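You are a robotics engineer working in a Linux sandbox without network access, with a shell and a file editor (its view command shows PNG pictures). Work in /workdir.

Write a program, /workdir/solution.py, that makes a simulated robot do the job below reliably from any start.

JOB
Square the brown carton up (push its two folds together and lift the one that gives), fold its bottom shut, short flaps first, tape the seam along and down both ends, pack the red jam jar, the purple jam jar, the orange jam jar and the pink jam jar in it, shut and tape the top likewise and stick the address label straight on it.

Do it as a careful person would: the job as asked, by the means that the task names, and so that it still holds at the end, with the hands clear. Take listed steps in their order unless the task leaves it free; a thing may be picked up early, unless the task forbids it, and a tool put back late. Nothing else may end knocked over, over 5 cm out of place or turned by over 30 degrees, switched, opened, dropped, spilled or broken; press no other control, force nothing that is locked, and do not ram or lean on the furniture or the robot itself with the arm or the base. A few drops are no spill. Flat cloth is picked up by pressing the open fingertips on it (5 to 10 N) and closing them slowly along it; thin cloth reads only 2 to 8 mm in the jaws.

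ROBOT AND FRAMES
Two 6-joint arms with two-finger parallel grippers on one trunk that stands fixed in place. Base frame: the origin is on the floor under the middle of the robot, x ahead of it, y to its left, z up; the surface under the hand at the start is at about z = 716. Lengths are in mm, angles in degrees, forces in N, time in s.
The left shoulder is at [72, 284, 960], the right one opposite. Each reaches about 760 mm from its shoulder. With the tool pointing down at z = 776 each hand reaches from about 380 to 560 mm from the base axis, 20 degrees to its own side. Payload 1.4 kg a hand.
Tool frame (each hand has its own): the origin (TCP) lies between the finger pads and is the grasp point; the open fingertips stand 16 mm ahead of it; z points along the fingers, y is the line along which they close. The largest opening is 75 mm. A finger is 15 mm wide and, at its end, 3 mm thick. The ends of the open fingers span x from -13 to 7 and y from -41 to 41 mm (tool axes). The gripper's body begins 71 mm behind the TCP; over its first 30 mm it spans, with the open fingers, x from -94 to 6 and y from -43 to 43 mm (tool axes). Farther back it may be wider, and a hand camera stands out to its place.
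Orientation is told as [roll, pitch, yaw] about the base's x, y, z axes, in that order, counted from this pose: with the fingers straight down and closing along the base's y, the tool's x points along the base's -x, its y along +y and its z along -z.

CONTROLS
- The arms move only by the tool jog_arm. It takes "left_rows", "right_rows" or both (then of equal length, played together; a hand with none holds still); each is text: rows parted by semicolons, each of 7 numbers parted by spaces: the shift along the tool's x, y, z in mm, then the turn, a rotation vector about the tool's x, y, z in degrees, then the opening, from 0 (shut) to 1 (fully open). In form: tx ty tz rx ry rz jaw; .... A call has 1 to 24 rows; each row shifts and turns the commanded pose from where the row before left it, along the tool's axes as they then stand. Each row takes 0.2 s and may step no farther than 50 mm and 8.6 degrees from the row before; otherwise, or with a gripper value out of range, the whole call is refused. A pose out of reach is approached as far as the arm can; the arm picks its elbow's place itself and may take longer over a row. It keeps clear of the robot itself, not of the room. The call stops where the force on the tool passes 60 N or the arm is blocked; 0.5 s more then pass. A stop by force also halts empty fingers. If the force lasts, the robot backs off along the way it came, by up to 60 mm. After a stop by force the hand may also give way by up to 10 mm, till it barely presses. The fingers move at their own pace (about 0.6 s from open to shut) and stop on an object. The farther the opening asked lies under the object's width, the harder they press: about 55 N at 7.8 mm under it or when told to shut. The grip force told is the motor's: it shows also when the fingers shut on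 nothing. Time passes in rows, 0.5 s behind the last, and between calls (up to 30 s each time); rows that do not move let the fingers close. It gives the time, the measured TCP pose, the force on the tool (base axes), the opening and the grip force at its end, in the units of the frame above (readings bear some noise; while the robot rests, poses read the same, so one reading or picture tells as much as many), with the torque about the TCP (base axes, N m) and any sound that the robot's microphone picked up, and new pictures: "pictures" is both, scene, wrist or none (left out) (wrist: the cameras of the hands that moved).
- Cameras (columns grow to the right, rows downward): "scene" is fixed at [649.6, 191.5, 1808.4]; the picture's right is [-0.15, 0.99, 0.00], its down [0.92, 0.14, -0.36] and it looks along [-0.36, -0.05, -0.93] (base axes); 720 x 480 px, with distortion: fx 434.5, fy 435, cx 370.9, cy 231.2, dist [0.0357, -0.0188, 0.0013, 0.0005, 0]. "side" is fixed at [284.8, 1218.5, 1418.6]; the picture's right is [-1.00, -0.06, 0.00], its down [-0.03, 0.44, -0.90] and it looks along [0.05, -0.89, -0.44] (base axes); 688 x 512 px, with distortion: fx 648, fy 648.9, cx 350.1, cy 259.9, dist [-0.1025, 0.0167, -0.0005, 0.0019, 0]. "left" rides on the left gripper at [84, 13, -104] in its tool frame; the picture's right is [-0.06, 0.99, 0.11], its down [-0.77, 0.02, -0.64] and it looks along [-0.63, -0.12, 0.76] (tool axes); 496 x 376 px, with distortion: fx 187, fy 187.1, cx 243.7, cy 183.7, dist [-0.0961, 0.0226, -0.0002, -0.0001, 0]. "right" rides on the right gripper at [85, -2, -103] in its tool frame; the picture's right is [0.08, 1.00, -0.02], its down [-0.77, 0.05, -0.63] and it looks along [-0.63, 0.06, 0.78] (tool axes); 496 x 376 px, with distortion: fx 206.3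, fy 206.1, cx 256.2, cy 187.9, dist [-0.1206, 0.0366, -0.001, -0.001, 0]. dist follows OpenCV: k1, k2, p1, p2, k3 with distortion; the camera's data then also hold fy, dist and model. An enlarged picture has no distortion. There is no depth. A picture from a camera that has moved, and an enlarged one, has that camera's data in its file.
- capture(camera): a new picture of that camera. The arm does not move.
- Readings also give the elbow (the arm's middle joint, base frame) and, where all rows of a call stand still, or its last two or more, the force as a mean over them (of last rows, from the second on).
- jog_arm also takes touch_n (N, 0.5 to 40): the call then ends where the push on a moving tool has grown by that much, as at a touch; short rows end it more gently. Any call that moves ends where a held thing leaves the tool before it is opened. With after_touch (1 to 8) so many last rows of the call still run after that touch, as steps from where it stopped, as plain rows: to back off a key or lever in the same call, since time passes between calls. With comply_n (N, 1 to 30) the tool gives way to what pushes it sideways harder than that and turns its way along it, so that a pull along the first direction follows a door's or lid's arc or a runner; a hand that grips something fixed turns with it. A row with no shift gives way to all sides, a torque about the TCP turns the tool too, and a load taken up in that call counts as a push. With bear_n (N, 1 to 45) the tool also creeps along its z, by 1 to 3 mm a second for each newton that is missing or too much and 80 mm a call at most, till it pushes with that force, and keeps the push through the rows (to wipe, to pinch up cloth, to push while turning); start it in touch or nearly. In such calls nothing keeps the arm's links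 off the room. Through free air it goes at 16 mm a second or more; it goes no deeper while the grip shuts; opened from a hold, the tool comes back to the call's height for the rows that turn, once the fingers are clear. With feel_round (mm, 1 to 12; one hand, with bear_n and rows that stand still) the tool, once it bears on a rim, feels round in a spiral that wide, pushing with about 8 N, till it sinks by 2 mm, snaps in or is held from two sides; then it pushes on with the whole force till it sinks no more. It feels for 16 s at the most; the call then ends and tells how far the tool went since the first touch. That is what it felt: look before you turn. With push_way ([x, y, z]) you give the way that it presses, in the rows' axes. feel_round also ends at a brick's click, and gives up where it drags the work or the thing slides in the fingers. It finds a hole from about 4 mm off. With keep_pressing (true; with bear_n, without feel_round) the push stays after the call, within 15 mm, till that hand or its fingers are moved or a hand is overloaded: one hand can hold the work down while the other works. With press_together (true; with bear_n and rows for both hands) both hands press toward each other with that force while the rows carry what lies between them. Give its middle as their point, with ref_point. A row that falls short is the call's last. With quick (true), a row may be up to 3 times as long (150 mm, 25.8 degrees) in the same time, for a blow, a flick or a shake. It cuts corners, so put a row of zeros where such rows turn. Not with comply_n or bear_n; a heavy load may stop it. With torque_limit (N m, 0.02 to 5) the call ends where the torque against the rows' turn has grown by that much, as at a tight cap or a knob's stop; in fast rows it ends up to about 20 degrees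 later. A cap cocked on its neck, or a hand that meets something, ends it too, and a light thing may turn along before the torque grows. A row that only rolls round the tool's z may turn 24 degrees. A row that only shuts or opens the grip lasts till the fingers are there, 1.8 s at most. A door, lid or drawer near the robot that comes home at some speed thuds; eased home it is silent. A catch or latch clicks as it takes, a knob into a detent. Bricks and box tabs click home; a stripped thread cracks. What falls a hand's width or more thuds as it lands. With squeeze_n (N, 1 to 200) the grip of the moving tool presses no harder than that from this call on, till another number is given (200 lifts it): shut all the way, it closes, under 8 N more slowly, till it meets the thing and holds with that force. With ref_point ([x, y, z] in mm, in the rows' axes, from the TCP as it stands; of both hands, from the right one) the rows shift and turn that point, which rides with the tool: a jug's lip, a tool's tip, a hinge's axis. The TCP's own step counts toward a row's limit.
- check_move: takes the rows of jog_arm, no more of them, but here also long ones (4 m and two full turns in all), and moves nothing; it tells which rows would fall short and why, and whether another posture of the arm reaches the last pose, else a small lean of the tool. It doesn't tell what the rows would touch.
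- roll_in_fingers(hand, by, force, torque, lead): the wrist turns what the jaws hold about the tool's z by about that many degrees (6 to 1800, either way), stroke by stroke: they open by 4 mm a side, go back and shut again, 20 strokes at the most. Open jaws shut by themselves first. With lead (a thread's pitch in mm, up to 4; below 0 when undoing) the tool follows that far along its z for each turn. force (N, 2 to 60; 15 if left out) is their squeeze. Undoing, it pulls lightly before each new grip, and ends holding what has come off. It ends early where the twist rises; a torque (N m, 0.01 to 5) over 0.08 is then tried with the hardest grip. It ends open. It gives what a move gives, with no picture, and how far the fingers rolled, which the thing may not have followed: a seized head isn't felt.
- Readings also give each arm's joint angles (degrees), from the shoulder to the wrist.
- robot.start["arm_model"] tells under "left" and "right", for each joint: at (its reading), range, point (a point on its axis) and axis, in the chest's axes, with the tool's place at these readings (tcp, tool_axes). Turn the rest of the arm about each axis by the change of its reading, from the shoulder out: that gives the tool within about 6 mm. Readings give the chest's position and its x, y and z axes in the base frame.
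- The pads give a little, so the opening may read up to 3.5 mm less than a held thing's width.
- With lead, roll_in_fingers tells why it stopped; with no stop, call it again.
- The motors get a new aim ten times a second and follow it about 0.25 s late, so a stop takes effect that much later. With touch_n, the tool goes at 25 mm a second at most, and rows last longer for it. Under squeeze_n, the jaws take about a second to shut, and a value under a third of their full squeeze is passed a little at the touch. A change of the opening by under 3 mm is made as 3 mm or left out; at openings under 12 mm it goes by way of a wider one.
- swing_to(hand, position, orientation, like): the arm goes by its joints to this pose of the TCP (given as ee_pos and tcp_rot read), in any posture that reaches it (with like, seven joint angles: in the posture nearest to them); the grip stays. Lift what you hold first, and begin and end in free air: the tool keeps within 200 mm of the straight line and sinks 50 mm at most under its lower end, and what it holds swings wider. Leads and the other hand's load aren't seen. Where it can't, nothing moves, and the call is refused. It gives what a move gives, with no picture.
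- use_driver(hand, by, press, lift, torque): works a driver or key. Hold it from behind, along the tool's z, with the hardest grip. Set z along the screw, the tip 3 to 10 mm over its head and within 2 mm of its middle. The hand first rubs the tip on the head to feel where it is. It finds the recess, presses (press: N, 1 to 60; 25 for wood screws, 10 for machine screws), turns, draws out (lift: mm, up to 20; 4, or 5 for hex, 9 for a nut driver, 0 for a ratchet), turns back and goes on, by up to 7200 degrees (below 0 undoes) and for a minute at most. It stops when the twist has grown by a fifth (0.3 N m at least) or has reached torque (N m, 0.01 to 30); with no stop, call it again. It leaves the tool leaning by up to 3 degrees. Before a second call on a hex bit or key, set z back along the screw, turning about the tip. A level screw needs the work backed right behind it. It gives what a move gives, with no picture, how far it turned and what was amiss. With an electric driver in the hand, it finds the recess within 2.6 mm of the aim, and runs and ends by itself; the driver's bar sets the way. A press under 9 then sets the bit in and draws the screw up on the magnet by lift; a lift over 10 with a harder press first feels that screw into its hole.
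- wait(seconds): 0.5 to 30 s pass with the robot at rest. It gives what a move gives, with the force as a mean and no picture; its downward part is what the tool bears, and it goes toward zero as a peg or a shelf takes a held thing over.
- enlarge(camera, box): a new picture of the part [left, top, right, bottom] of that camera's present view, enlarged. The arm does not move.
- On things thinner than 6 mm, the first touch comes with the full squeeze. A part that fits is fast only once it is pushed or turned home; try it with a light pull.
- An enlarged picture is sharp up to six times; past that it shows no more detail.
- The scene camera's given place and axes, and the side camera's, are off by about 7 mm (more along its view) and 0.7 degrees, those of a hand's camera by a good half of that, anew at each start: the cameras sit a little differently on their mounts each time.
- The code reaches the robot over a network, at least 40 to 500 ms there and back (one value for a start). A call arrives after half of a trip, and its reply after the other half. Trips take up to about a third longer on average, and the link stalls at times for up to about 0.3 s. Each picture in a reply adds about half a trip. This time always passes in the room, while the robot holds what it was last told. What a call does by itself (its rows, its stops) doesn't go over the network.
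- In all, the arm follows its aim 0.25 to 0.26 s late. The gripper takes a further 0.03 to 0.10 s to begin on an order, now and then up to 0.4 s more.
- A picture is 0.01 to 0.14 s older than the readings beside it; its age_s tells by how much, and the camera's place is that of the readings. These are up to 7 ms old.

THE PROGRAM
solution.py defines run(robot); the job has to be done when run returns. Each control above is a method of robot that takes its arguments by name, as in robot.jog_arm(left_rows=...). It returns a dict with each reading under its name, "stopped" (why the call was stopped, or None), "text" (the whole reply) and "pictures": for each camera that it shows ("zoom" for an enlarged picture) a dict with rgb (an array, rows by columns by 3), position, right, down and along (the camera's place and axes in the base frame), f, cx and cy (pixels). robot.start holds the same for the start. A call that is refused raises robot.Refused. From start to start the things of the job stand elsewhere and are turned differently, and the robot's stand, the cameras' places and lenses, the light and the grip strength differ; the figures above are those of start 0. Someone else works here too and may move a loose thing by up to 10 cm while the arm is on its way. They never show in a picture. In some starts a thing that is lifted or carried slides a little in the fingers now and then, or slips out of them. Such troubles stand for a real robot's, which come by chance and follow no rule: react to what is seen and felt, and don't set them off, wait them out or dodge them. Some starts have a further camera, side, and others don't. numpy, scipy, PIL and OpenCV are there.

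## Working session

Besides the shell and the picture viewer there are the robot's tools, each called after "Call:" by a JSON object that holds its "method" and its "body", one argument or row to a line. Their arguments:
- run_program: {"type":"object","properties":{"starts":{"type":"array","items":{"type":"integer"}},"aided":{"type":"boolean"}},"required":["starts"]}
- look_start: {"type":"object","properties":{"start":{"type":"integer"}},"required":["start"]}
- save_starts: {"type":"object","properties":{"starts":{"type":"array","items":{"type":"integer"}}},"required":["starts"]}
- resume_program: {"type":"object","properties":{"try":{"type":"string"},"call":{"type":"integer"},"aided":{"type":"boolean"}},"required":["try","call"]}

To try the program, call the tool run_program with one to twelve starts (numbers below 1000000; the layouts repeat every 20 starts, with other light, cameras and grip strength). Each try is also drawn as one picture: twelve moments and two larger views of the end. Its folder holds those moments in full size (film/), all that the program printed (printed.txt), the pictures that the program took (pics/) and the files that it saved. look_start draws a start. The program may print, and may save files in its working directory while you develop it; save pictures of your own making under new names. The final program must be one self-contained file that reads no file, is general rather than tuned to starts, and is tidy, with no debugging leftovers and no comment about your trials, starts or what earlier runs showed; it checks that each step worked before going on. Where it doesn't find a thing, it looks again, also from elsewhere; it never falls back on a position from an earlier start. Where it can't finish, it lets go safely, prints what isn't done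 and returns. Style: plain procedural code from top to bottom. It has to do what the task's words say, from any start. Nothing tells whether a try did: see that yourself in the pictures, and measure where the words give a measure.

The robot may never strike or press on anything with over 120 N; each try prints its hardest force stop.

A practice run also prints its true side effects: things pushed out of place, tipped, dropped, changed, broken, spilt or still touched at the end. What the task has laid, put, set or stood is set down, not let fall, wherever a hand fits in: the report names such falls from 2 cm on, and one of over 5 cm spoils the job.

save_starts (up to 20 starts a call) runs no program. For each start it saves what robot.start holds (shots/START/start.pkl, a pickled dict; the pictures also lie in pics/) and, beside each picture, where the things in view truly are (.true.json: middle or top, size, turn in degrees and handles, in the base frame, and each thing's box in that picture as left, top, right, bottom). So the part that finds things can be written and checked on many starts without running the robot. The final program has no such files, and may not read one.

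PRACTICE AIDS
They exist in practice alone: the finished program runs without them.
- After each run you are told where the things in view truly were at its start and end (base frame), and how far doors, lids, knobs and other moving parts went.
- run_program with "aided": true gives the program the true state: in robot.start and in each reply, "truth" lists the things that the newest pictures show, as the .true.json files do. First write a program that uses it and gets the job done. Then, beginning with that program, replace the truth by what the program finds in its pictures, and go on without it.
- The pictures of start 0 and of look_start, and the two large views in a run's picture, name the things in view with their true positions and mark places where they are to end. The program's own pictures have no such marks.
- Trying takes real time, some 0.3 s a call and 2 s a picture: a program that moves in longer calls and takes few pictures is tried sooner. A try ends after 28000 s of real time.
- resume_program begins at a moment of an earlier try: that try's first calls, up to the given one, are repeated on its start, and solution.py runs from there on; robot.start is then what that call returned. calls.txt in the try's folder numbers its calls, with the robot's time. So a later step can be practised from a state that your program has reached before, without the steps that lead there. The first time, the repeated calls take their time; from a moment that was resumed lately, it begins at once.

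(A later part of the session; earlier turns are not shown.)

```bash
cd /workdir && cat src/a_arm.py src/b_motion.py
```

```text
"""Squares up a carton, tapes its bottom, packs four jam jars, tapes its top and sticks the label on."""
import math
import re

import cv2
import numpy as np
from scipy.optimize import least_squares
from scipy.spatial.transform import Rotation

HANDS = ("left", "right")
X, Y, UP = np.eye(3)
S = {}      # what is known of the robot and the work


class Trouble(Exception):
    """A step that could not be done."""


# ---------------------------------------------------------------- geometry

def vec(*parts):
    return np.array(parts, float)


def norm(v):
    return np.linalg.norm(v, axis=-1)


def unit(v):
    return v / np.maximum(norm(v), 1e-9)[..., None]


def sin(angle):
    return np.sin(np.radians(angle))


def cos(angle):
    return np.cos(np.radians(angle))


def atan(y, x):
    return np.degrees(np.arctan2(y, x))


def wrap(angle, period=360.0):
    return (angle + period / 2) % period - period / 2


def rotvec(R):
    return np.degrees(cv2.Rodrigues(R)[0].ravel())


def from_rotvec(v):
    return cv2.Rodrigues(np.radians(v))[0]


def turn(axis, angle):
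    return from_rotvec(unit(axis) * angle)


def about(k, angles):
    """Rotations about the k-th axis, one for each angle."""
    R = np.zeros(np.shape(angles) + (3, 3))
    i, j, c, s = (k + 1) % 3, (k + 2) % 3, cos(angles), sin(angles)
    R[..., k, k], R[..., i, i], R[..., j, j], R[..., j, i], R[..., i, j] = 1, c, c, s, -s
    return R


def axes(z, x):
    """Tool axes with the fingers along z and the tool's x nearest to the given way."""
    z = unit(z)
    x = unit(x - z * (x @ z))
    return np.column_stack([x, np.cross(z, x), z])


def lean(way, angle, x):
    """Tool axes with the fingers turned by an angle from straight down toward a level way."""
    return axes(unit(way) * sin(angle) - UP * cos(angle), x)


def box_gap(spheres, middle, A, half):
    """The least distance from balls (x, y, z, radius) to a box."""
    d = np.abs((spheres[..., :3] - middle) @ A) - half
    return (norm(np.maximum(d, 0)) + np.minimum(d.max(axis=-1), 0) - spheres[..., 3]).min(axis=-1)


def balls_gap(one, other):
    one, other = one[..., :, None, :], other[..., None, :, :]
    return (norm(one[..., :3] - other[..., :3]) - one[..., 3] - other[..., 3]).min(axis=(-1, -2))


# ---------------------------------------------------------------- the arms

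DOWN_POSE = np.diag([-1.0, 1.0, -1.0])
BASE = {"left": vec(60, 300, 960), "right": vec(60, -300, 960)}
LOWEST, HIGHEST = vec(-140, -88, 16, -88, 2, -118), vec(140, 118, 175, 88, 178, 118)
SPRINGS = vec(80, 80, 80, 10, 10, 10)       # N m for a radian that a joint gives
FINGERTIP = vec(0, 0, 16)
BEAM = (vec(30, 0, 862), np.eye(3), vec(140, 410, 32))
HAND_BALLS = np.array([(0, 0, 4, 10), (-10, 0, -20, 18), (-16, 0, -46, 23), (-48, 0, -44, 22), (-78, 0, -56, 22),
                       (-12, 26, -75, 19), (-12, -26, -75, 19), (-76, 26, -75, 19), (-76, -26, -75, 19),
                       (-44, 0, -105, 32), (-44, 0, -140, 31), (-44, 0, -172, 31),
                       (25, 0, -118, 10), (55, 0, -118, 10), (91, 0, -116, 22)], float)


def other(hand):
    return HANDS[hand == "left"]


def joints(hand, p, R):
    """Joint angles for a tool pose; out of reach, the elbow is told beyond its limit."""
    origin, tilt = S["base"][hand]
    w = (p - 166.3 * R[..., 2] - 44 * R[..., 0] - origin) @ tilt
    swivel = atan(w[..., 1], w[..., 0])
    A = about(2, -swivel) @ tilt.T @ R
    pitch = atan(-A[..., 0, 2], -A[..., 2, 2])
    side = np.degrees(np.arcsin(np.clip(A[..., 1, 2], -1, 1)))
    B = DOWN_POSE @ about(0, -side) @ about(1, -pitch) @ A
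    r, h = np.hypot(w[..., 0], w[..., 1]) - 20 + 74 * sin(pitch), w[..., 2] + 74 * cos(pitch)
    d = np.hypot(r, h)
    bend = np.degrees(np.arccos(np.clip((d * d - 264 ** 2 - 252.24 ** 2) / (2 * 264 * 252.24), -1, 1)))
    shoulder = atan(r, h) - atan(252.24 * sin(bend), 264 + 252.24 * cos(bend))
    elbow = bend + 13.76 - np.maximum(d - 516.24, 0) / 4
    return np.stack([swivel, shoulder, elbow, 180 + pitch - shoulder - elbow, 90 - side, atan(B[..., 1, 0], B[..., 0, 0])], axis=-1)


def links(hand, q):
    """The elbow, the forearm's end, the wrist with its axes, and the tool's pose."""
    origin, tilt = S["base"][hand]
    swivel = tilt @ about(2, q[..., 0])
    elbow = origin + 20 * swivel[..., 0] + 264 * (swivel @ about(1, q[..., 1]))[..., 2]
    knuckle = elbow + 252.24 * (swivel @ about(1, q[..., 1] + q[..., 2] - 13.76))[..., 2]
    A = swivel @ about(1, q[..., 1] + q[..., 2] + q[..., 3] - 180)
    wrist = knuckle - 74 * A[..., 2]
    R = A @ about(0, 90 - q[..., 4]) @ DOWN_POSE @ about(2, q[..., 5])
    return elbow, knuckle, wrist, A, wrist + 166.3 * R[..., 2] + 44 * R[..., 0], R


def forward(hand, q):
    return links(hand, q)[4:]


def margin(q):
    """Degrees left to the nearest joint limit."""
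    return np.minimum(q - LOWEST, HIGHEST - q).min(axis=-1)


def balls(hand, q, jaw=0.0):
    """Balls (x, y, z, radius) that cover a hand, what it holds, and its arm."""
    elbow, knuckle, wrist, A, p, R = links(hand, q)
    spread = vec(0, 37 * jaw, 0, 0)
    local = np.vstack([HAND_BALLS[:4] + spread, HAND_BALLS[:4] - spread, HAND_BALLS[4:], S["load"][hand]])
    arm = [wrist + 62 * A[..., 0], wrist + 45 * A[..., 0] + 50 * A[..., 2]]
    arm += [knuckle + t * (elbow - knuckle) for t in np.linspace(0, 1, 6)] + [elbow + t * (BASE[hand] - elbow) for t in (0.2, 0.4, 0.6, 0.8)]
    middles = np.concatenate([p[..., None, :] + local[:, :3] @ np.swapaxes(R, -1, -2), np.stack(arm, axis=-2)], axis=-2)
    radii = np.r_[local[:, 3], 36, 32, 40, 36, 36, 36, 42, 55, 42, 38, 38, 38]
    return np.concatenate([middles, np.broadcast_to(radii[:, None], middles.shape[:-1] + (1,))], axis=-1)


def jacobian(hand, q, at):
    """Metres for a radian that a point of the tool moves with each joint."""
    p, R = forward(hand, q + 0.01 * np.eye(7, 6))
    point = p + R @ at
    return (point[:6] - point[6]).T / 1000 / math.radians(0.01)


def pushing(hand, p, R, push, at=FINGERTIP):
    """The pose to ask for so that the soft arm stands at (p, R) while a point of the tool pushes with a force."""
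    q = joints(hand, p, R)
    return forward(hand, q + np.degrees(jacobian(hand, q, at).T @ push / SPRINGS))


def misread(hand, q):
    """By how much the joints' true angles differ from the motors': an offset, and the play that the arm's weight takes up."""
    _, knuckle, wrist, A, p, R = links(hand, q)
    palm = p + R @ vec(-36, 0, -100)
    levers = [(np.cross(UP, palm - hinge) * axis).sum(axis=-1) for hinge, axis in ((knuckle, A[..., 1]), (wrist, -A[..., 0]), (wrist, R[..., 2]))]
    return S["offsets"][hand] + 0.25 * np.tanh(np.stack(levers, axis=-1) / vec(10, 12, 6)) @ np.eye(6)[3:]


def rectified(hand, p, R):
    """A pose told by the robot, moved along with the arm's true base."""
    origin, tilt = S["base"][hand]
    return origin + tilt @ (p - BASE[hand]), tilt @ R


def motor_angles(hand):
    R = Rotation.from_euler("xyz", S["reading"][hand + "_tcp_rot"], degrees=True).as_matrix() @ DOWN_POSE
    return joints(hand, *rectified(hand, vec(*S["reading"][hand + "_ee_pos"]), R))


def posture(hand):
    q = motor_angles(hand)
    return q + misread(hand, q)


def pose(hand):
    return forward(hand, posture(hand))


def fingertip(hand, at=FINGERTIP):
    p, R = pose(hand)
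    return p + R @ at


def opening(hand):
    return S["reading"][hand + "_finger_gap"]


def felt(hand, at=FINGERTIP):
    """The force with which a point of the tool pushes, from how far the joints give."""
    q = posture(hand)
    return np.linalg.lstsq(jacobian(hand, q, at).T / SPRINGS[:, None], np.radians(S["aim"][hand][:6] - q), rcond=None)[0]


# ---------------------------------------------------------------- moving

def strides(hand, track, step, degrees):
    """How many rows each piece of a track of joint angles needs."""
    p, R = forward(hand, track[:, :6])
    turned = np.degrees(np.arccos(np.clip(((R[1:] * R[:-1]).sum(axis=(1, 2)) - 1) / 2, -1, 1)))
    return np.maximum(norm(np.diff(p, axis=0)) / step, turned / degrees)


def between(track, places):
    return np.column_stack([np.interp(places, range(len(track)), column) for column in track.T])


def play(robot, tracks, **options):
    """Plays tracks of true joint angles and openings, leading each joint by what its friction holds it back."""
    for hand, track in tracks.items():
        track, lead = np.vstack([S["aim"][hand], track]), [S["lead"][hand]]
        for change in np.diff(track[:, :6], axis=0):
            lead.append(np.clip(lead[-1] + 3 * change, -S["friction"][hand], S["friction"][hand]))
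        motors = np.clip(track[:, :6] - misread(hand, track[:, :6]) + lead, LOWEST, HIGHEST)
        tracks[hand] = np.column_stack([np.vstack([S["sent"][hand], motors[1:]]), track, lead])
    counts = np.ceil(np.max([strides(hand, track, 48, 8.3) for hand, track in tracks.items()], axis=0) + 1e-6)
    places = np.concatenate([i + np.arange(1, n + 1) / n for i, n in enumerate(counts)])
    check_tracks(tracks)  #DEV
    for part in np.array_split(places, math.ceil(len(places) / 24)):
        send(robot, {hand: between(track, part) for hand, track in tracks.items()}, options)


def send(robot, tracks, options):
    """Makes one call, and keeps count of where the motors were sent."""
    rows = {}
    for hand, track in tracks.items():
        p, R = forward(hand, np.vstack([S["sent"][hand], track[:, :6]]))
        steps = [(*(p[i + 1] - p[i]) @ R[i], *rotvec(R[i].T @ R[i + 1]), jaw) for i, jaw in enumerate(track[:, 12])]
        rows[hand + "_rows"] = ";".join(" ".join("%.4f" % number for number in step) for step in steps)
    S["reading"] = reply = robot.jog_arm(**rows, **options)
    S["heard"] += re.findall(r"\w+", reply.get("heard") or "")
    short = {hand: reply[key] for hand in HANDS for key in reply if key.startswith(hand + " hand out of reach")}
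    stop = reply["stopped"] or " ".join(short.values())
    for hand, track in tracks.items():
        row = re.search(r"row (\d+)", stop)
        track = track[:max(int(row.group(1)), 1)] if row else track
        (a, b), (A, B) = forward(hand, np.vstack([S["sent"][hand], track[:, :6]])[-2:])
        S["sent"][hand], S["aim"][hand], S["lead"][hand] = np.split(track[-1], [6, 13])
        missing = re.search(r"short by ([\d.]+) mm and ([\d.]+)", short.get(hand, ""))
        if missing:
            length, angle = map(float, missing.groups())
            S["sent"][hand] = joints(hand, b + unit(a - b) * length, B @ turn(rotvec(B.T @ A), angle))
        if "measured one" in stop:
            S["sent"][hand] = motor_angles(hand)
        if stop:
            take_aim(hand, track[-1, 12])
    after_call(reply)  #DEV
    if stop:
        raise Trouble(stop)


def take_aim(hand, jaw):
    """Goes on from where the motors were last sent."""
    q = S["sent"][hand] - S["lead"][hand]
    S["aim"][hand] = np.r_[q + misread(hand, q), jaw]


def named(left, right):
    return {hand: part for hand, part in zip(HANDS, (left, right)) if part is not None}


def state_of(hand, way):
    """Joint angles and opening for a waypoint (position, axes, opening); an opening of None stays as it is."""
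    return np.r_[np.clip(joints(hand, *way[:2]), LOWEST - 4, HIGHEST + 4), S["aim"][hand][6] if way[2] is None else way[2]]


def move(robot, left=None, right=None, step=15.0, degrees=6.0, **options):
    """Moves the hands together along straight lines through their waypoints."""
    ways = {hand: way if isinstance(way, list) else [way] for hand, way in named(left, right).items()}
    tracks = {hand: [S["aim"][hand]] for hand in ways}
    for i in range(max(map(len, ways.values()))):
        ends = {}
        for hand, way in ways.items():
            p, R, jaw = way[min(i, len(way) - 1)]
            ends[hand] = np.array([tracks[hand][-1], state_of(hand, (p, R, tracks[hand][-1][6] if jaw is None else jaw))])
        n = math.ceil(max(strides(hand, pair, step, degrees)[0] for hand, pair in ends.items()) + 1e-6)
        for hand, pair in ends.items():
            (a, b), (A, B) = forward(hand, pair[:, :6])
            tracks[hand] += [state_of(hand, (a + (b - a) * k, A @ from_rotvec(rotvec(A.T @ B) * k), pair[1, 6])) for k in np.arange(1, n + 1) / n]
    play(robot, {hand: track[1:] for hand, track in tracks.items()}, **options)


def both(robot, pairs, **options):
    move(robot, [pair[0] for pair in pairs], [pair[1] for pair in pairs], **options)


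def grip(robot, left=None, right=None, **options):
    play(robot, {hand: [np.r_[S["aim"][hand][:6], jaw]] for hand, jaw in named(left, right).items()}, **options)


def room(spheres, but=()):
    """The distances from balls to the table, the robot's beam and each known thing."""
    boxes = [BEAM] + [box for name, parts in S["things"].items() if name not in but for box in parts]
    return np.array([(spheres[..., 2] - spheres[..., 3]).min(axis=-1) - S["table"]] + [box_gap(spheres, *box) for box in boxes])


def stays_clear(gaps, spheres):
    """Whether a way keeps a good distance from everything, except near ends that lie closer."""
    gone = np.r_[0, np.cumsum(norm(np.diff(spheres[..., :3], axis=0)).max(axis=1))]
    asked = np.minimum(np.minimum(gaps[..., :1] + gone / 8, gaps[..., -1:] + (gone[-1] - gone) / 8) - 3, 22)
    return (gaps >= asked).all()


def route(hand, start, goal, beside=None):
    """Postures between which the arm can swing freely from start to goal, or None."""
    jaw = max(start[6], goal[6])

    def gaps(spheres):
        return room(spheres) if beside is None else np.vstack([room(spheres), balls_gap(spheres, beside) - 15])

    def free(a, b):
        spheres = balls(hand, np.linspace(a, b, 3 + int(np.abs(b - a).max() / 2))[:, :6], jaw)
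        return stays_clear(gaps(spheres), spheres)

    if free(start, goal):
        return np.array([start, goal])
    chance = np.random.default_rng(0)
    nodes = start + (goal - start) * chance.uniform(-0.3, 1.3, (500, 1)).clip(0, 1)
    nodes[:, :6] += chance.normal(size=(500, 6)) * chance.uniform(3, 35, (500, 1))
    nodes = nodes[margin(nodes[:, :6]) > 5]
    nodes = np.vstack([start, goal, nodes[gaps(balls(hand, nodes[:, :6], jaw)).min(axis=0) > 22][:200]])
    length = norm((nodes[:, None] - nodes)[..., :6] * vec(1.5, 1.5, 1.2, 1, 1, 0.7)) + 10
    cost, paths, offers = {0: 0.0}, {0: [0]}, np.full(length.shape, np.inf)
    offers[0, 2:] = (length[0] + 1.5 * length[1])[2:]
    for _ in range(2000):
        i, j = np.unravel_index(offers.argmin(), offers.shape)
        if np.isinf(offers[i, j]):
            break
        offers[i, j] = np.inf
        if free(nodes[i], nodes[j]):
            cost[j], paths[j] = cost[i] + length[i, j], paths[i] + [j]
            if free(nodes[j], goal):
                return nodes[paths[j] + [1]]
            offers[j] = cost[j] + length[j] + 1.5 * length[1]
            offers[:, [1, *paths]] = np.inf
    return None


def follow(robot, routes, step, **options):
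    """Plays routes of equal length at an even pace."""
    spent = np.r_[0, np.cumsum(np.max([strides(h, r, step, 7.5) for h, r in routes.items()], axis=0) + 1e-6)]
    places = np.interp(np.linspace(0, spent[-1], 1 + math.ceil(spent[-1]))[1:], spent, range(len(spent)))
    play(robot, {hand: between(track, places) for hand, track in routes.items()}, **options)


def evenly(postures):
    gone = np.r_[0, np.cumsum(norm(np.diff(postures, axis=0)) + 1e-6)]
    return between(postures, np.interp(np.linspace(0, gone[-1], 120), gone, range(len(gone))))


def swing(robot, left=None, right=None, step=42.0, **options):
    """Takes the hands through free air to a waypoint each, round all known things and each other."""
    goals = {hand: state_of(hand, way) for hand, way in named(left, right).items()}
    if len(goals) == 2:
        routes = {hand: route(hand, S["aim"][hand], goal) for hand, goal in goals.items()}
        if all(found is not None for found in routes.values()):
            routes = {hand: evenly(found) for hand, found in routes.items()}
            spheres = [balls(hand, track[:, :6], track[:, 6].max()) for hand, track in routes.items()]
            if stays_clear(balls_gap(*spheres) - 15, np.concatenate(spheres, axis=1)):
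                return follow(robot, routes, step, **options)
    for order in (list(goals), list(goals)[::-1])[:len(goals)]:
        states, routes = dict(S["aim"]), {}
        for hand in order:
            still = states[other(hand)]
            routes[hand] = route(hand, states[hand], goals[hand], balls(other(hand), still[:6], still[6]))
            states[hand] = goals[hand]
        if all(found is not None for found in routes.values()):
            for hand in order:
                follow(robot, {hand: evenly(routes[hand])}, step, **options)
            return
    raise Trouble("no free way for the arm")


SPARE = vec(5, 5, 14, 6, 12, 4)


def tip(hand, point, R, jaw=None, push=None, at=FINGERTIP):
    """A waypoint that puts a point of the hand at a place, pushing with a force. The tool leans off R if the reach needs it."""
    nudges = np.array([turn(axis, 0.1) for axis in np.eye(3)] + [np.eye(3)])
    for _ in range(40):
        q = joints(hand, point - nudges @ R @ at, nudges @ R)
        lack = (np.maximum(np.maximum(LOWEST + SPARE - q, q - HIGHEST + SPARE.clip(0, 8)), 0) ** 2).sum(axis=1)
        if lack[3] < 0.5:
            break
        R = turn(lack[3] - lack[:3], 1.0) @ R
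    p = point - R @ at
    return (p, R, jaw) if push is None else (*pushing(hand, p, R, push, at), jaw)


def aside(hand, jaw=None):
    """A waypoint beside the robot, out of the cameras' way."""
    return (*forward(hand, vec(80 if hand == "left" else -80, 0, 90, 65, 90, 0)), jaw)


def wake(robot):
    S.update(reading=robot.start, heard=[], things={}, table=718.0, aim={})
    S["base"] = {hand: (BASE[hand], np.eye(3)) for hand in HANDS}
    S["offsets"] = {hand: np.zeros(6) for hand in HANDS}
    S["mount"] = {camera: np.zeros(6) for camera in (*HANDS, "scene")}
    S["friction"] = {hand: np.zeros(6) for hand in HANDS}
    S["lead"] = {hand: np.zeros(6) for hand in HANDS}
    S["load"] = {hand: np.zeros((0, 4)) for hand in HANDS}
    S["sent"] = {hand: motor_angles(hand) for hand in HANDS}
    S["tint"] = {}
    for hand in HANDS:
        take_aim(hand, min(opening(hand) / 75, 1.0))
```

```bash
cd /workdir && cat src/c_vision.py
```

```text
# ---------------------------------------------------------------- pictures

def look(robot, camera, around=None, reach=250.0):
    """A picture with all that is needed to measure in it; the scene camera can enlarge the part around a point."""
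    if around is None:
        picture = robot.capture(camera=camera)["pictures"][camera]
    else:
        whole = S["scene"]
        pixels = project(whole, around + reach * np.vstack([np.eye(3), -np.eye(3)]) @ whole["axes"].T)
        box = np.clip([pixels.min(axis=0), pixels.max(axis=0)], 0, whole["rgb"].shape[1::-1])
        picture = robot.enlarge(camera=camera, box=[int(edge) for edge in box.ravel()])["pictures"]["zoom"]
    view = {"camera": camera, "rgb": picture["rgb"], "middle": vec(picture["cx"], picture["cy"]),
            "focal": vec(picture["f"], picture.get("fy", picture["f"])), "dist": vec(*picture.get("dist", np.zeros(5))),
            "told": (vec(*picture["position"]), np.column_stack([picture[key] for key in ("right", "down", "along")])),
            "arms": {hand: (motor_angles(hand), opening(hand) / 75) for hand in HANDS}}
    keep_view(view)  #DEV
    return develop(view)


def camera_pose(view):
    """Where a camera truly was, by what is known of the joints' and the mounts' errors."""
    camera, (eye, A) = view["camera"], view["told"]
    eye, A = eye + A @ S["mount"][camera][:3], A @ from_rotvec(S["mount"][camera][3:])
    if camera in HANDS:
        q = view["arms"][camera][0]
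        (told, true), (T, R) = forward(camera, np.array([q, q + misread(camera, q)]))
        eye, A = rectified(camera, eye, A)
        eye, A = true + R @ T.T @ (eye - told), R @ T.T @ A
    return eye, A


def develop(view):
    """Adds the camera's true pose, the arms, and the colours as they differ from the table's."""
    view["eye"], view["axes"] = camera_pose(view)
    spheres = np.vstack([balls(hand, q + misread(hand, q), jaw) for hand, (q, jaw) in view["arms"].items()])
    view["balls"] = spheres[norm(spheres[:, :3] - view["eye"]) > spheres[:, 3] + 30]
    light = np.log(cv2.GaussianBlur(view["rgb"].astype(np.float32), (0, 0), 0.8) + 4)
    hues = np.dstack([light[..., 0] - light[..., 1], light[..., 1] - light[..., 2], light.mean(axis=2)])
    view["tint"] = S["tint"].get(view["camera"], vec(-0.07, 0.2, 4.6))
    seen = sample(hues, project(view, table_grid(np.arange(280, 620, 8), np.arange(-400, 500, 8))))
    seen = seen[np.abs(seen - view["tint"]) @ vec(1, 0.3, 0.1) < (0.1 if view["camera"] in S["tint"] else 0.3)]
    if len(seen) > 300:
        cool = seen[:, 0] - seen[:, 1] / 3
        view["tint"] = np.median(seen[np.abs(cool - np.percentile(cool, 25)) < 0.04], axis=0)
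    view["hues"] = hues - view["tint"]
    return view


def table_grid(xs, ys, height=0.0):
    return np.stack(np.meshgrid(xs, ys, [S["table"] + height], indexing="ij"), axis=-1)[:, :, 0]


def project(view, points):
    """The pixels of points; not a number for those behind the camera or far to its side."""
    d = (points - view["eye"]) @ view["axes"]
    depth = np.where(d[..., 2] > 0.38 * norm(d), d[..., 2], np.nan)
    x, y, (k1, k2, p1, p2, k3) = d[..., 0] / depth, d[..., 1] / depth, view["dist"]
    r = x * x + y * y
    g = 1 + r * (k1 + r * (k2 + r * k3))
    bent = np.stack([x * g + 2 * p1 * x * y + p2 * (r + 2 * x * x), y * g + p1 * (r + 2 * y * y) + 2 * p2 * x * y], axis=-1)
    return view["middle"] + view["focal"] * bent


def sample(image, pixels):
    """An image's values at a grid of pixels; not a number outside it."""
    pixels = np.nan_to_num(pixels, nan=-9).astype(np.float32)
    return cv2.remap(image.astype(np.float32, copy=False), pixels[..., 0], pixels[..., 1], cv2.INTER_LINEAR, borderValue=(np.nan,) * 3)


def hidden(view, points, spare=3.0):
    """Which points an arm hides."""
    rays, middles = points - view["eye"], view["balls"][:, :3] - view["eye"]
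    along = unit(rays) @ middles.T
    nearest = np.clip(along, 0, norm(rays)[..., None])
    return (norm(middles) ** 2 - 2 * along * nearest + nearest ** 2 < (view["balls"][:, 3] + spare) ** 2).any(axis=-1)


def in_sight(view, points):
    pixels = project(view, points)
    return ((pixels > 4) & (pixels < vec(*view["rgb"].shape[1::-1]) - 5)).all(axis=-1) & ~hidden(view, points)


# Each colour test is above zero for its colour.

def brown(hues):
    return np.minimum(hues[..., 0] / 0.35, (hues[..., 0] + hues[..., 1]) / 0.58) - 0.5


def card(hues):
    return np.minimum(brown(hues), 0.65 - hues[..., 1])


def green(hues):
    return np.minimum(0.085 - np.abs(hues[..., 0] - hues[..., 1] / 3), 0.3 - np.abs(hues[..., 1])) * 6


def red(hues):
    return np.minimum(hues[..., 0] - 0.55, hues[..., 0] - hues[..., 1] - 0.48)


def gold(hues):
    return 2 * np.minimum(hues[..., 1] - hues[..., 0] - 0.1, 0.58 - hues[..., 0])


def white(hues):
    return np.minimum(hues[..., 2] - 0.22, 0.3 - np.abs(hues[..., 0] + hues[..., 1]))


# ---------------------------------------------------------------- finding things

CELL = 4.0
MAP_X, MAP_Y = np.arange(60, 900, CELL), np.arange(-720, 760, CELL)


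def from_above(view, colour, height=0.0):
    """A map of the table as if all in view lay at one height: 1 for the colour, -1 for others, 0 where it isn't seen."""
    points = table_grid(MAP_X, MAP_Y, height)
    return (np.nan_to_num(np.clip(8 * colour(sample(view["hues"], project(view, points))), -1, 1)) * ~hidden(view, points)).astype(np.float32)


def stamp(shape, yaw, reach):
    """A shape, given as a function of its own x and y, drawn on the map's cells."""
    x, y = np.mgrid[-reach:reach + 1:CELL, -reach:reach + 1:CELL]
    return shape(x * cos(yaw) + y * sin(yaw), y * cos(yaw) - x * sin(yaw)).astype(np.float32)


def oblong(x, y, length, width):
    return 1.0 * ((np.abs(x) < length / 2) & (np.abs(y) < width / 2))


def best_match(seen, shape, yaws, reach):
    """How well a shape of signed weights fits a map at best (1 is perfect), and its x, y and yaw there."""
    found = []
    for yaw in yaws:
        weights = stamp(shape, yaw, reach)
        _, score, _, (j, i) = cv2.minMaxLoc(cv2.filter2D(seen, -1, weights / np.abs(weights).sum(), borderType=cv2.BORDER_CONSTANT))
        found.append((score, MAP_X[i], MAP_Y[j], yaw))
    score, *place = max(found)
    return score, vec(*place)


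def pierced(view, points, slabs):
    """Which rays from the camera through the points meet a slab."""
    middles, A, halves = slabs
    start = np.einsum("sj,sjk->sk", view["eye"] - middles, A)
    way = np.einsum("nj,sjk->nsk", points - view["eye"], A) + 1e-9
    one, two = (-halves - start) / way, (halves - start) / way
    return (np.maximum(np.minimum(one, two).max(axis=2), 0) < np.maximum(one, two).min(axis=2)).any(axis=1)


def on_slabs(slabs, which, local):
    return slabs[0][which] + np.einsum("njk,nk->nj", slabs[1][which], local)


def outline_marks(view, colour, slabs, reach):
    """Points on the slabs' outline, each with the nearest edge of the image across it: slab, place on it, normal, pixel."""
    rim = [(k, *(side * np.eye(3)[1 - run]), *np.eye(3)[run], t)
           for k, half in enumerate(slabs[2]) for run in (0, 1) for side in (1, -1)
           for t in np.linspace(-half[run], half[run], 3 + int(half[run] / 4.5))[1:-1]]
    rim = np.array(rim)
    which, out, run = rim[:, 0].astype(int), rim[:, 1:4], rim[:, 4:7]
    local = out * slabs[2][which] + run * rim[:, 7:]
    across = unit(np.cross(np.einsum("nj,njk->nk", on_slabs(slabs, which, local) - view["eye"], slabs[1][which]), run))
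    across *= np.sign((across * out).sum(axis=1))[:, None]
    local[:, 2] = np.sign(across[:, 2]) * slabs[2][which, 2]
    points, beside = on_slabs(slabs, which, local), on_slabs(slabs, which, local + across / 4)
    keep = in_sight(view, points) & ~pierced(view, beside, slabs) & ~pierced(view, on_slabs(slabs, which, local + 5 * across), slabs)
    which, local, run, points, beside = which[keep], local[keep], run[keep], points[keep], beside[keep]
    if not keep.any():
        return which, local, np.zeros((0, 2)), np.zeros((0, 2))
    pixels = project(view, points)
    normal = unit(project(view, on_slabs(slabs, which, local + run)) - pixels)[:, ::-1] * (1, -1)
    normal *= 4 * ((project(view, beside) - pixels) * normal).sum(axis=1)[:, None]
    steps = np.linspace(-reach, reach, 41)
    values = colour(sample(view["hues"], pixels[:, None] + steps[:, None] * normal[:, None]))
    before, after = values[:, :-1], values[:, 1:]
    edges = np.where((before > 0) & (after <= 0), steps[:-1] + before / (before - after + 1e-9) * reach / 20, np.inf)
    edge = edges[np.arange(len(edges)), np.abs(edges).argmin(axis=1)]
    pixels += np.where(np.isfinite(edge), edge, np.nan)[:, None] * normal
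    steps = np.linspace(-4, 4, 17)
    for _ in range(2):
        hues = sample(view["hues"], pixels[:, None] + steps[:, None] * unit(normal)[:, None])
        fall = np.maximum(-np.diff(np.clip(colour(hues) + 0.5, 0, 1.3) * np.exp(hues[..., 2])), 1e-4) ** 3
        pixels += (fall @ (steps[1:] - 0.25) / fall.sum(axis=1))[:, None] * unit(normal)
    return which, local, normal, pixels


def misfit(view, slabs, marks):
    """How many millimetres each mark lies outside its edge."""
    which, local, normal, pixels = marks
    return ((project(view, on_slabs(slabs, which, local)) - pixels) * normal).sum(axis=1) / (normal ** 2).sum(axis=1)


def fit(views, colour, model, guess, doubt, reaches):
    """Fits the numbers of a model of slabs to the outline of a colour. Gives them, their covariance and the share of the outline found."""
    numbers, free = guess.astype(float), np.flatnonzero(doubt)
    for reach in reaches:
        marks = [outline_marks(view, colour, model(numbers), reach) for view in views]

        def misses(trial):
            slabs = model(trial)
            return np.concatenate([misfit(view, slabs, found) for view, found in zip(views, marks)])

        miss = misses(numbers)
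        slopes = np.column_stack([misses(numbers + 0.1 * np.eye(len(guess))[k]) - miss for k in free]) / 0.1
        seen = np.isfinite(slopes).all(axis=1)
        miss, slopes, change = miss[seen], slopes[seen], np.zeros(len(free))
        for width in (reach, reach / 2, reach / 3, reach / 4, reach / 4):
            weighted = slopes.T / (1 + ((miss + slopes @ change) / width) ** 2) ** 2 / (2 + reach)
            cover = np.linalg.inv(weighted @ slopes + np.diag(1 / doubt[free] ** 2))
            change = -cover @ (weighted @ miss + (numbers - guess)[free] / doubt[free] ** 2)
        numbers[free] += change
    draw_fit(views, model(numbers), marks)  #DEV
    return numbers, cover, (np.abs(miss + slopes @ change) < 2.5).sum() / max(len(seen), 12)


# ---------------------------------------------------------------- the carton

# The carton's numbers: the middle of its front wall, its turn (yaw, tip, roll), the angle between its walls,
# and the angles of the bottom flaps and the top flaps on the front, right, back and left wall.
PLACE, YAW, TIP, ROLL, SKEW, BOTTOM, TOP = slice(0, 3), 3, 4, 5, 6, slice(7, 11), slice(11, 15)
CARD = 3.5
HALF_LONG, HALF_SHORT, HALF_HIGH, FLAP = 101.75, 76.75, 48.2, 76.2


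def carton_axes(numbers):
    return about(2, numbers[YAW]) @ about(0, numbers[TIP]) @ about(1, numbers[ROLL])


def carton_slabs(numbers):
    """The four walls and eight flaps as middles, axes and half sizes."""
    skew = numbers[SKEW]
    rise, long, short = vec(cos(skew), 0, sin(skew)), 100 + sin(skew) * CARD / 2, 75 + sin(skew) * CARD / 2
    layer = UP * CARD * max(cos(skew), 0) ** 2
    middles = np.array([0 * X, long * X + short * rise, 2 * short * rise + layer, short * rise - long * X + layer])
    A = about(1, -vec(0, skew, 180, 180 + skew))
    widths, hinges = vec(100, 75, 100, 75), HALF_HIGH - vec(0, 3.8, 0, 3.8)
    slabs = [(middles, A, np.column_stack([widths, hinges, np.full(4, CARD / 2)]))]
    for end, angles in ((-1, numbers[BOTTOM]), (1, numbers[TOP])):
        F = A @ about(0, end * angles)
        slabs.append((middles + end * (hinges[:, None] * Y + FLAP / 2 * F[..., 1]), F,
                      np.column_stack([widths - 3, np.full(4, FLAP / 2), np.full(4, CARD / 2)])))
    middles, A, halves = map(np.concatenate, zip(*slabs))
    return numbers[PLACE] + middles @ carton_axes(numbers).T, carton_axes(numbers) @ A, halves


def upper_face(numbers):
    """The upper face of the flat carton, as slabs without thickness."""
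    middles, A, halves = (part[[2, 3, 6, 7, 10, 11]] for part in carton_slabs(numbers))
    return middles + UP * CARD / 2, A, halves * (1, 1, 0.01)


def find_flat_carton(view):
    """The numbers of the flat carton in a picture of the whole table, or None."""
    score, (x, y, yaw) = best_match(from_above(view, card), lambda x, y: 3 * oblong(x, y, 350, 249) - 2 * oblong(x, y, 382, 281),
                                    np.arange(-150, -30, 3), 240)
    if score < 0.5:
        return None
    guess = np.r_[x - 75 * cos(yaw), y - 75 * sin(yaw), S["table"] + CARD / 2, yaw, 0, 0, 2, np.zeros(8)]
    return fit([view], brown, upper_face, guess, np.r_[20, 20, 0, 5, np.zeros(11)], (16, 10))[0]


# ---------------------------------------------------------------- the other things

# In the tape gun's own axes: x from the handle to the nose, z up as it lies, counted from the middle of the tape's width.
GUN_HEIGHT, HUB, HANDLE, ROLLER = 25.0, vec(37, 11, 0), vec(-91, -17, 0), vec(142, -48, 0)
GUN_BALLS = np.array([(x, -17, 0, 17) for x in range(-145, -20, 24)] + [(37 + 27 * cos(k), 11 + 27 * sin(k), 2, 30) for k in range(0, 360, 45)]
                     + [(-25, -20, -8, 20), (70, -42, -8, 20), (105, -25, 0, 24), (128, -52, 0, 25), (138, -42, 0, 22)], float)


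def joined(*parts):
    return tuple(map(np.concatenate, zip(*parts)))


def slab(middle, A, half):
    return middle[None], A[None], vec(*half)[None]


def disc(middle, radius, A=np.eye(3)):
    return np.tile(middle, (8, 1)), A @ about(2, np.arange(0, 180, 22.5)), np.tile(vec(radius, radius / 5, 0.1), (8, 1))


def lying(place, height):
    """The middle and axes of a thing at x, y and yaw on the table."""
    return vec(*place[:2], S["table"] + height), about(2, place[2])


def gun_red(middle, A):
    return joined(slab(middle + A @ HANDLE, A, (66, 11.5, 10)), disc(middle + A @ (HUB + 25 * UP), 36.5, A))


def gun_boxes(place):
    middle, A = lying(place, GUN_HEIGHT)
    return [(middle + A @ at, A, half) for at, half in ((HANDLE, vec(68, 14, 16)), (HUB, vec(52, 52, 33)), (vec(115, -40, 0), vec(40, 32, 28)))]


def find_gun(robot, view):
    def shape(x, y):
        off = np.hypot(x - HUB[0], y - HUB[1])
        return 1.5 * (off < 36) - 0.5 * (off < 52) + 2 * oblong(x + 91, y + 17, 130, 24) - 0.5 * oblong(x + 91, y + 17, 150, 56)

    score, place = best_match(from_above(view, red, 38), shape, np.arange(-180, 180, 5), 172)
    if score > 0.45:
        near = look(robot, "scene", lying(place, 30)[0], 190) if view["camera"] == "scene" else view
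        place, _, share = fit([near], red, lambda x: gun_red(*lying(x, GUN_HEIGHT)), place, vec(10, 10, 5), (10, 5, 3))
        log("gun", fm(place, 1), "%.2f %.2f" % (score, share))  #DEV
        return place if share > 0.5 else None


def find_label(robot, view):
    score, place = best_match(from_above(view, white, 75), lambda x, y: 1.7 * oblong(x, y, 114, 76) - 0.7 * oblong(x, y, 146, 112),
                              np.arange(-85, 95, 5), 96)
    if score > 0.45:
        near = look(robot, "scene", lying(place, 75)[0], 120) if view["camera"] == "scene" else view
        place, _, share = fit([near], white, lambda x: slab(*lying(x, 75), (57, 38, 0.1)), place, vec(10, 10, 5), (8, 4, 3))
        log("label", fm(place, 1), "%.2f %.2f" % (score, share))  #DEV
        return place if share > 0.5 else None


def find_lids(view, count):
    """Roughly where the jars stand, outside the carton."""
    yellow, pale = from_above(view, gold, 74), from_above(view, white, 74)
    ring = stamp(lambda x, y: 1.7 * (np.hypot(x, y) < 23) - 0.7 * (np.hypot(x, y) < 33), 0, 36)
    score = cv2.filter2D(np.maximum(yellow, pale) + yellow, -1, ring / np.abs(ring).sum() / 2) * (S["on table"] > -20)
    lids = []
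    for _ in range(count):
        _, best, _, (j, i) = cv2.minMaxLoc(score)
        log("lid %.2f" % best, MAP_X[i], MAP_Y[j])  #DEV
        cv2.circle(score, (j, i), 10, 0, -1)
        if best > 0.3:
            lids.append(vec(MAP_X[i], MAP_Y[j]))
    return lids


def find_tray(view, lids):
    seen = from_above(view, brown, 10)
    seen[norm(table_grid(MAP_X, MAP_Y)[..., :2] - np.mean(lids, axis=0)) > 170] = -1
    return best_match(seen, lambda x, y: 3 * oblong(x, y, 178, 178) - 2 * oblong(x, y, 202, 202), np.arange(-45, 45, 3), 144)[1]


def largest_patch(mask):
    """The corners, in x and y, of the hull round a map's largest patch."""
    patch = max(cv2.findContours(mask.astype(np.uint8), cv2.RETR_EXTERNAL, cv2.CHAIN_APPROX_SIMPLE)[0], key=cv2.contourArea, default=None)
    if patch is None or cv2.contourArea(patch) * CELL ** 2 < 12000:
        return np.zeros((0, 2))
    return cv2.approxPolyDP(cv2.convexHull(patch), 2, True)[:, 0, ::-1] * CELL + (MAP_X[0], MAP_Y[0])


def find_placard(view):
    """A box that holds the white placard, leaning back from the line of its foot."""
    corners = largest_patch((from_above(view, white) > 0) & (S["on table"] > 0) & (MAP_X > 450)[:, None])
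    sides = [(one, two) for one, two in zip(corners, np.roll(corners, 1, axis=0)) if abs(one[1] - two[1]) > 180]
    if not sides:
        return [(vec(800, 0, S["table"]), np.eye(3), vec(200, 600, 280))]
    one, two = sorted(min(sides, key=lambda side: side[0][0] + side[1][0]), key=lambda corner: corner[1])
    A = about(2, atan(*(two - one)[::-1]) - 90) @ about(1, 15)
    return [(vec(*(one + two) / 2, S["table"]) + A @ vec(60, 0, 150), A, vec(60, norm(two - one) / 2 + 15, 150))]


def distance_inside(mask):
    inner, outer = (cv2.distanceTransform(part.astype(np.uint8), cv2.DIST_L2, 5) for part in (mask, ~mask))
    return (inner - outer) * CELL


def on_map(chart, points):
    i, j = (np.clip(np.rint((points[..., k] - axis[0]) / CELL).astype(int), 0, len(axis) - 1) for k, axis in enumerate((MAP_X, MAP_Y)))
    return chart[i, j]


def find_table(view):
    """Maps of the bare table top, and of how far each place lies inside the table's edge."""
    bare = cv2.medianBlur(from_above(view, green), 3) > 0
    count, labels, sizes, _ = cv2.connectedComponentsWithStats(cv2.morphologyEx(bare.astype(np.uint8), cv2.MORPH_OPEN, np.ones((3, 3))))
    middle = np.unique(labels[(MAP_X > 300) & (MAP_X < 650)][:, np.abs(MAP_Y) < 380])
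    bare = np.isin(labels, [k for k in middle if k and sizes[k, cv2.CC_STAT_AREA] > 300])
    hull = cv2.fillConvexPoly(np.zeros(bare.shape, np.uint8), cv2.convexHull(np.argwhere(bare)[:, ::-1].astype(np.int32)), 1)
    return bare, distance_inside(hull > 0)
```

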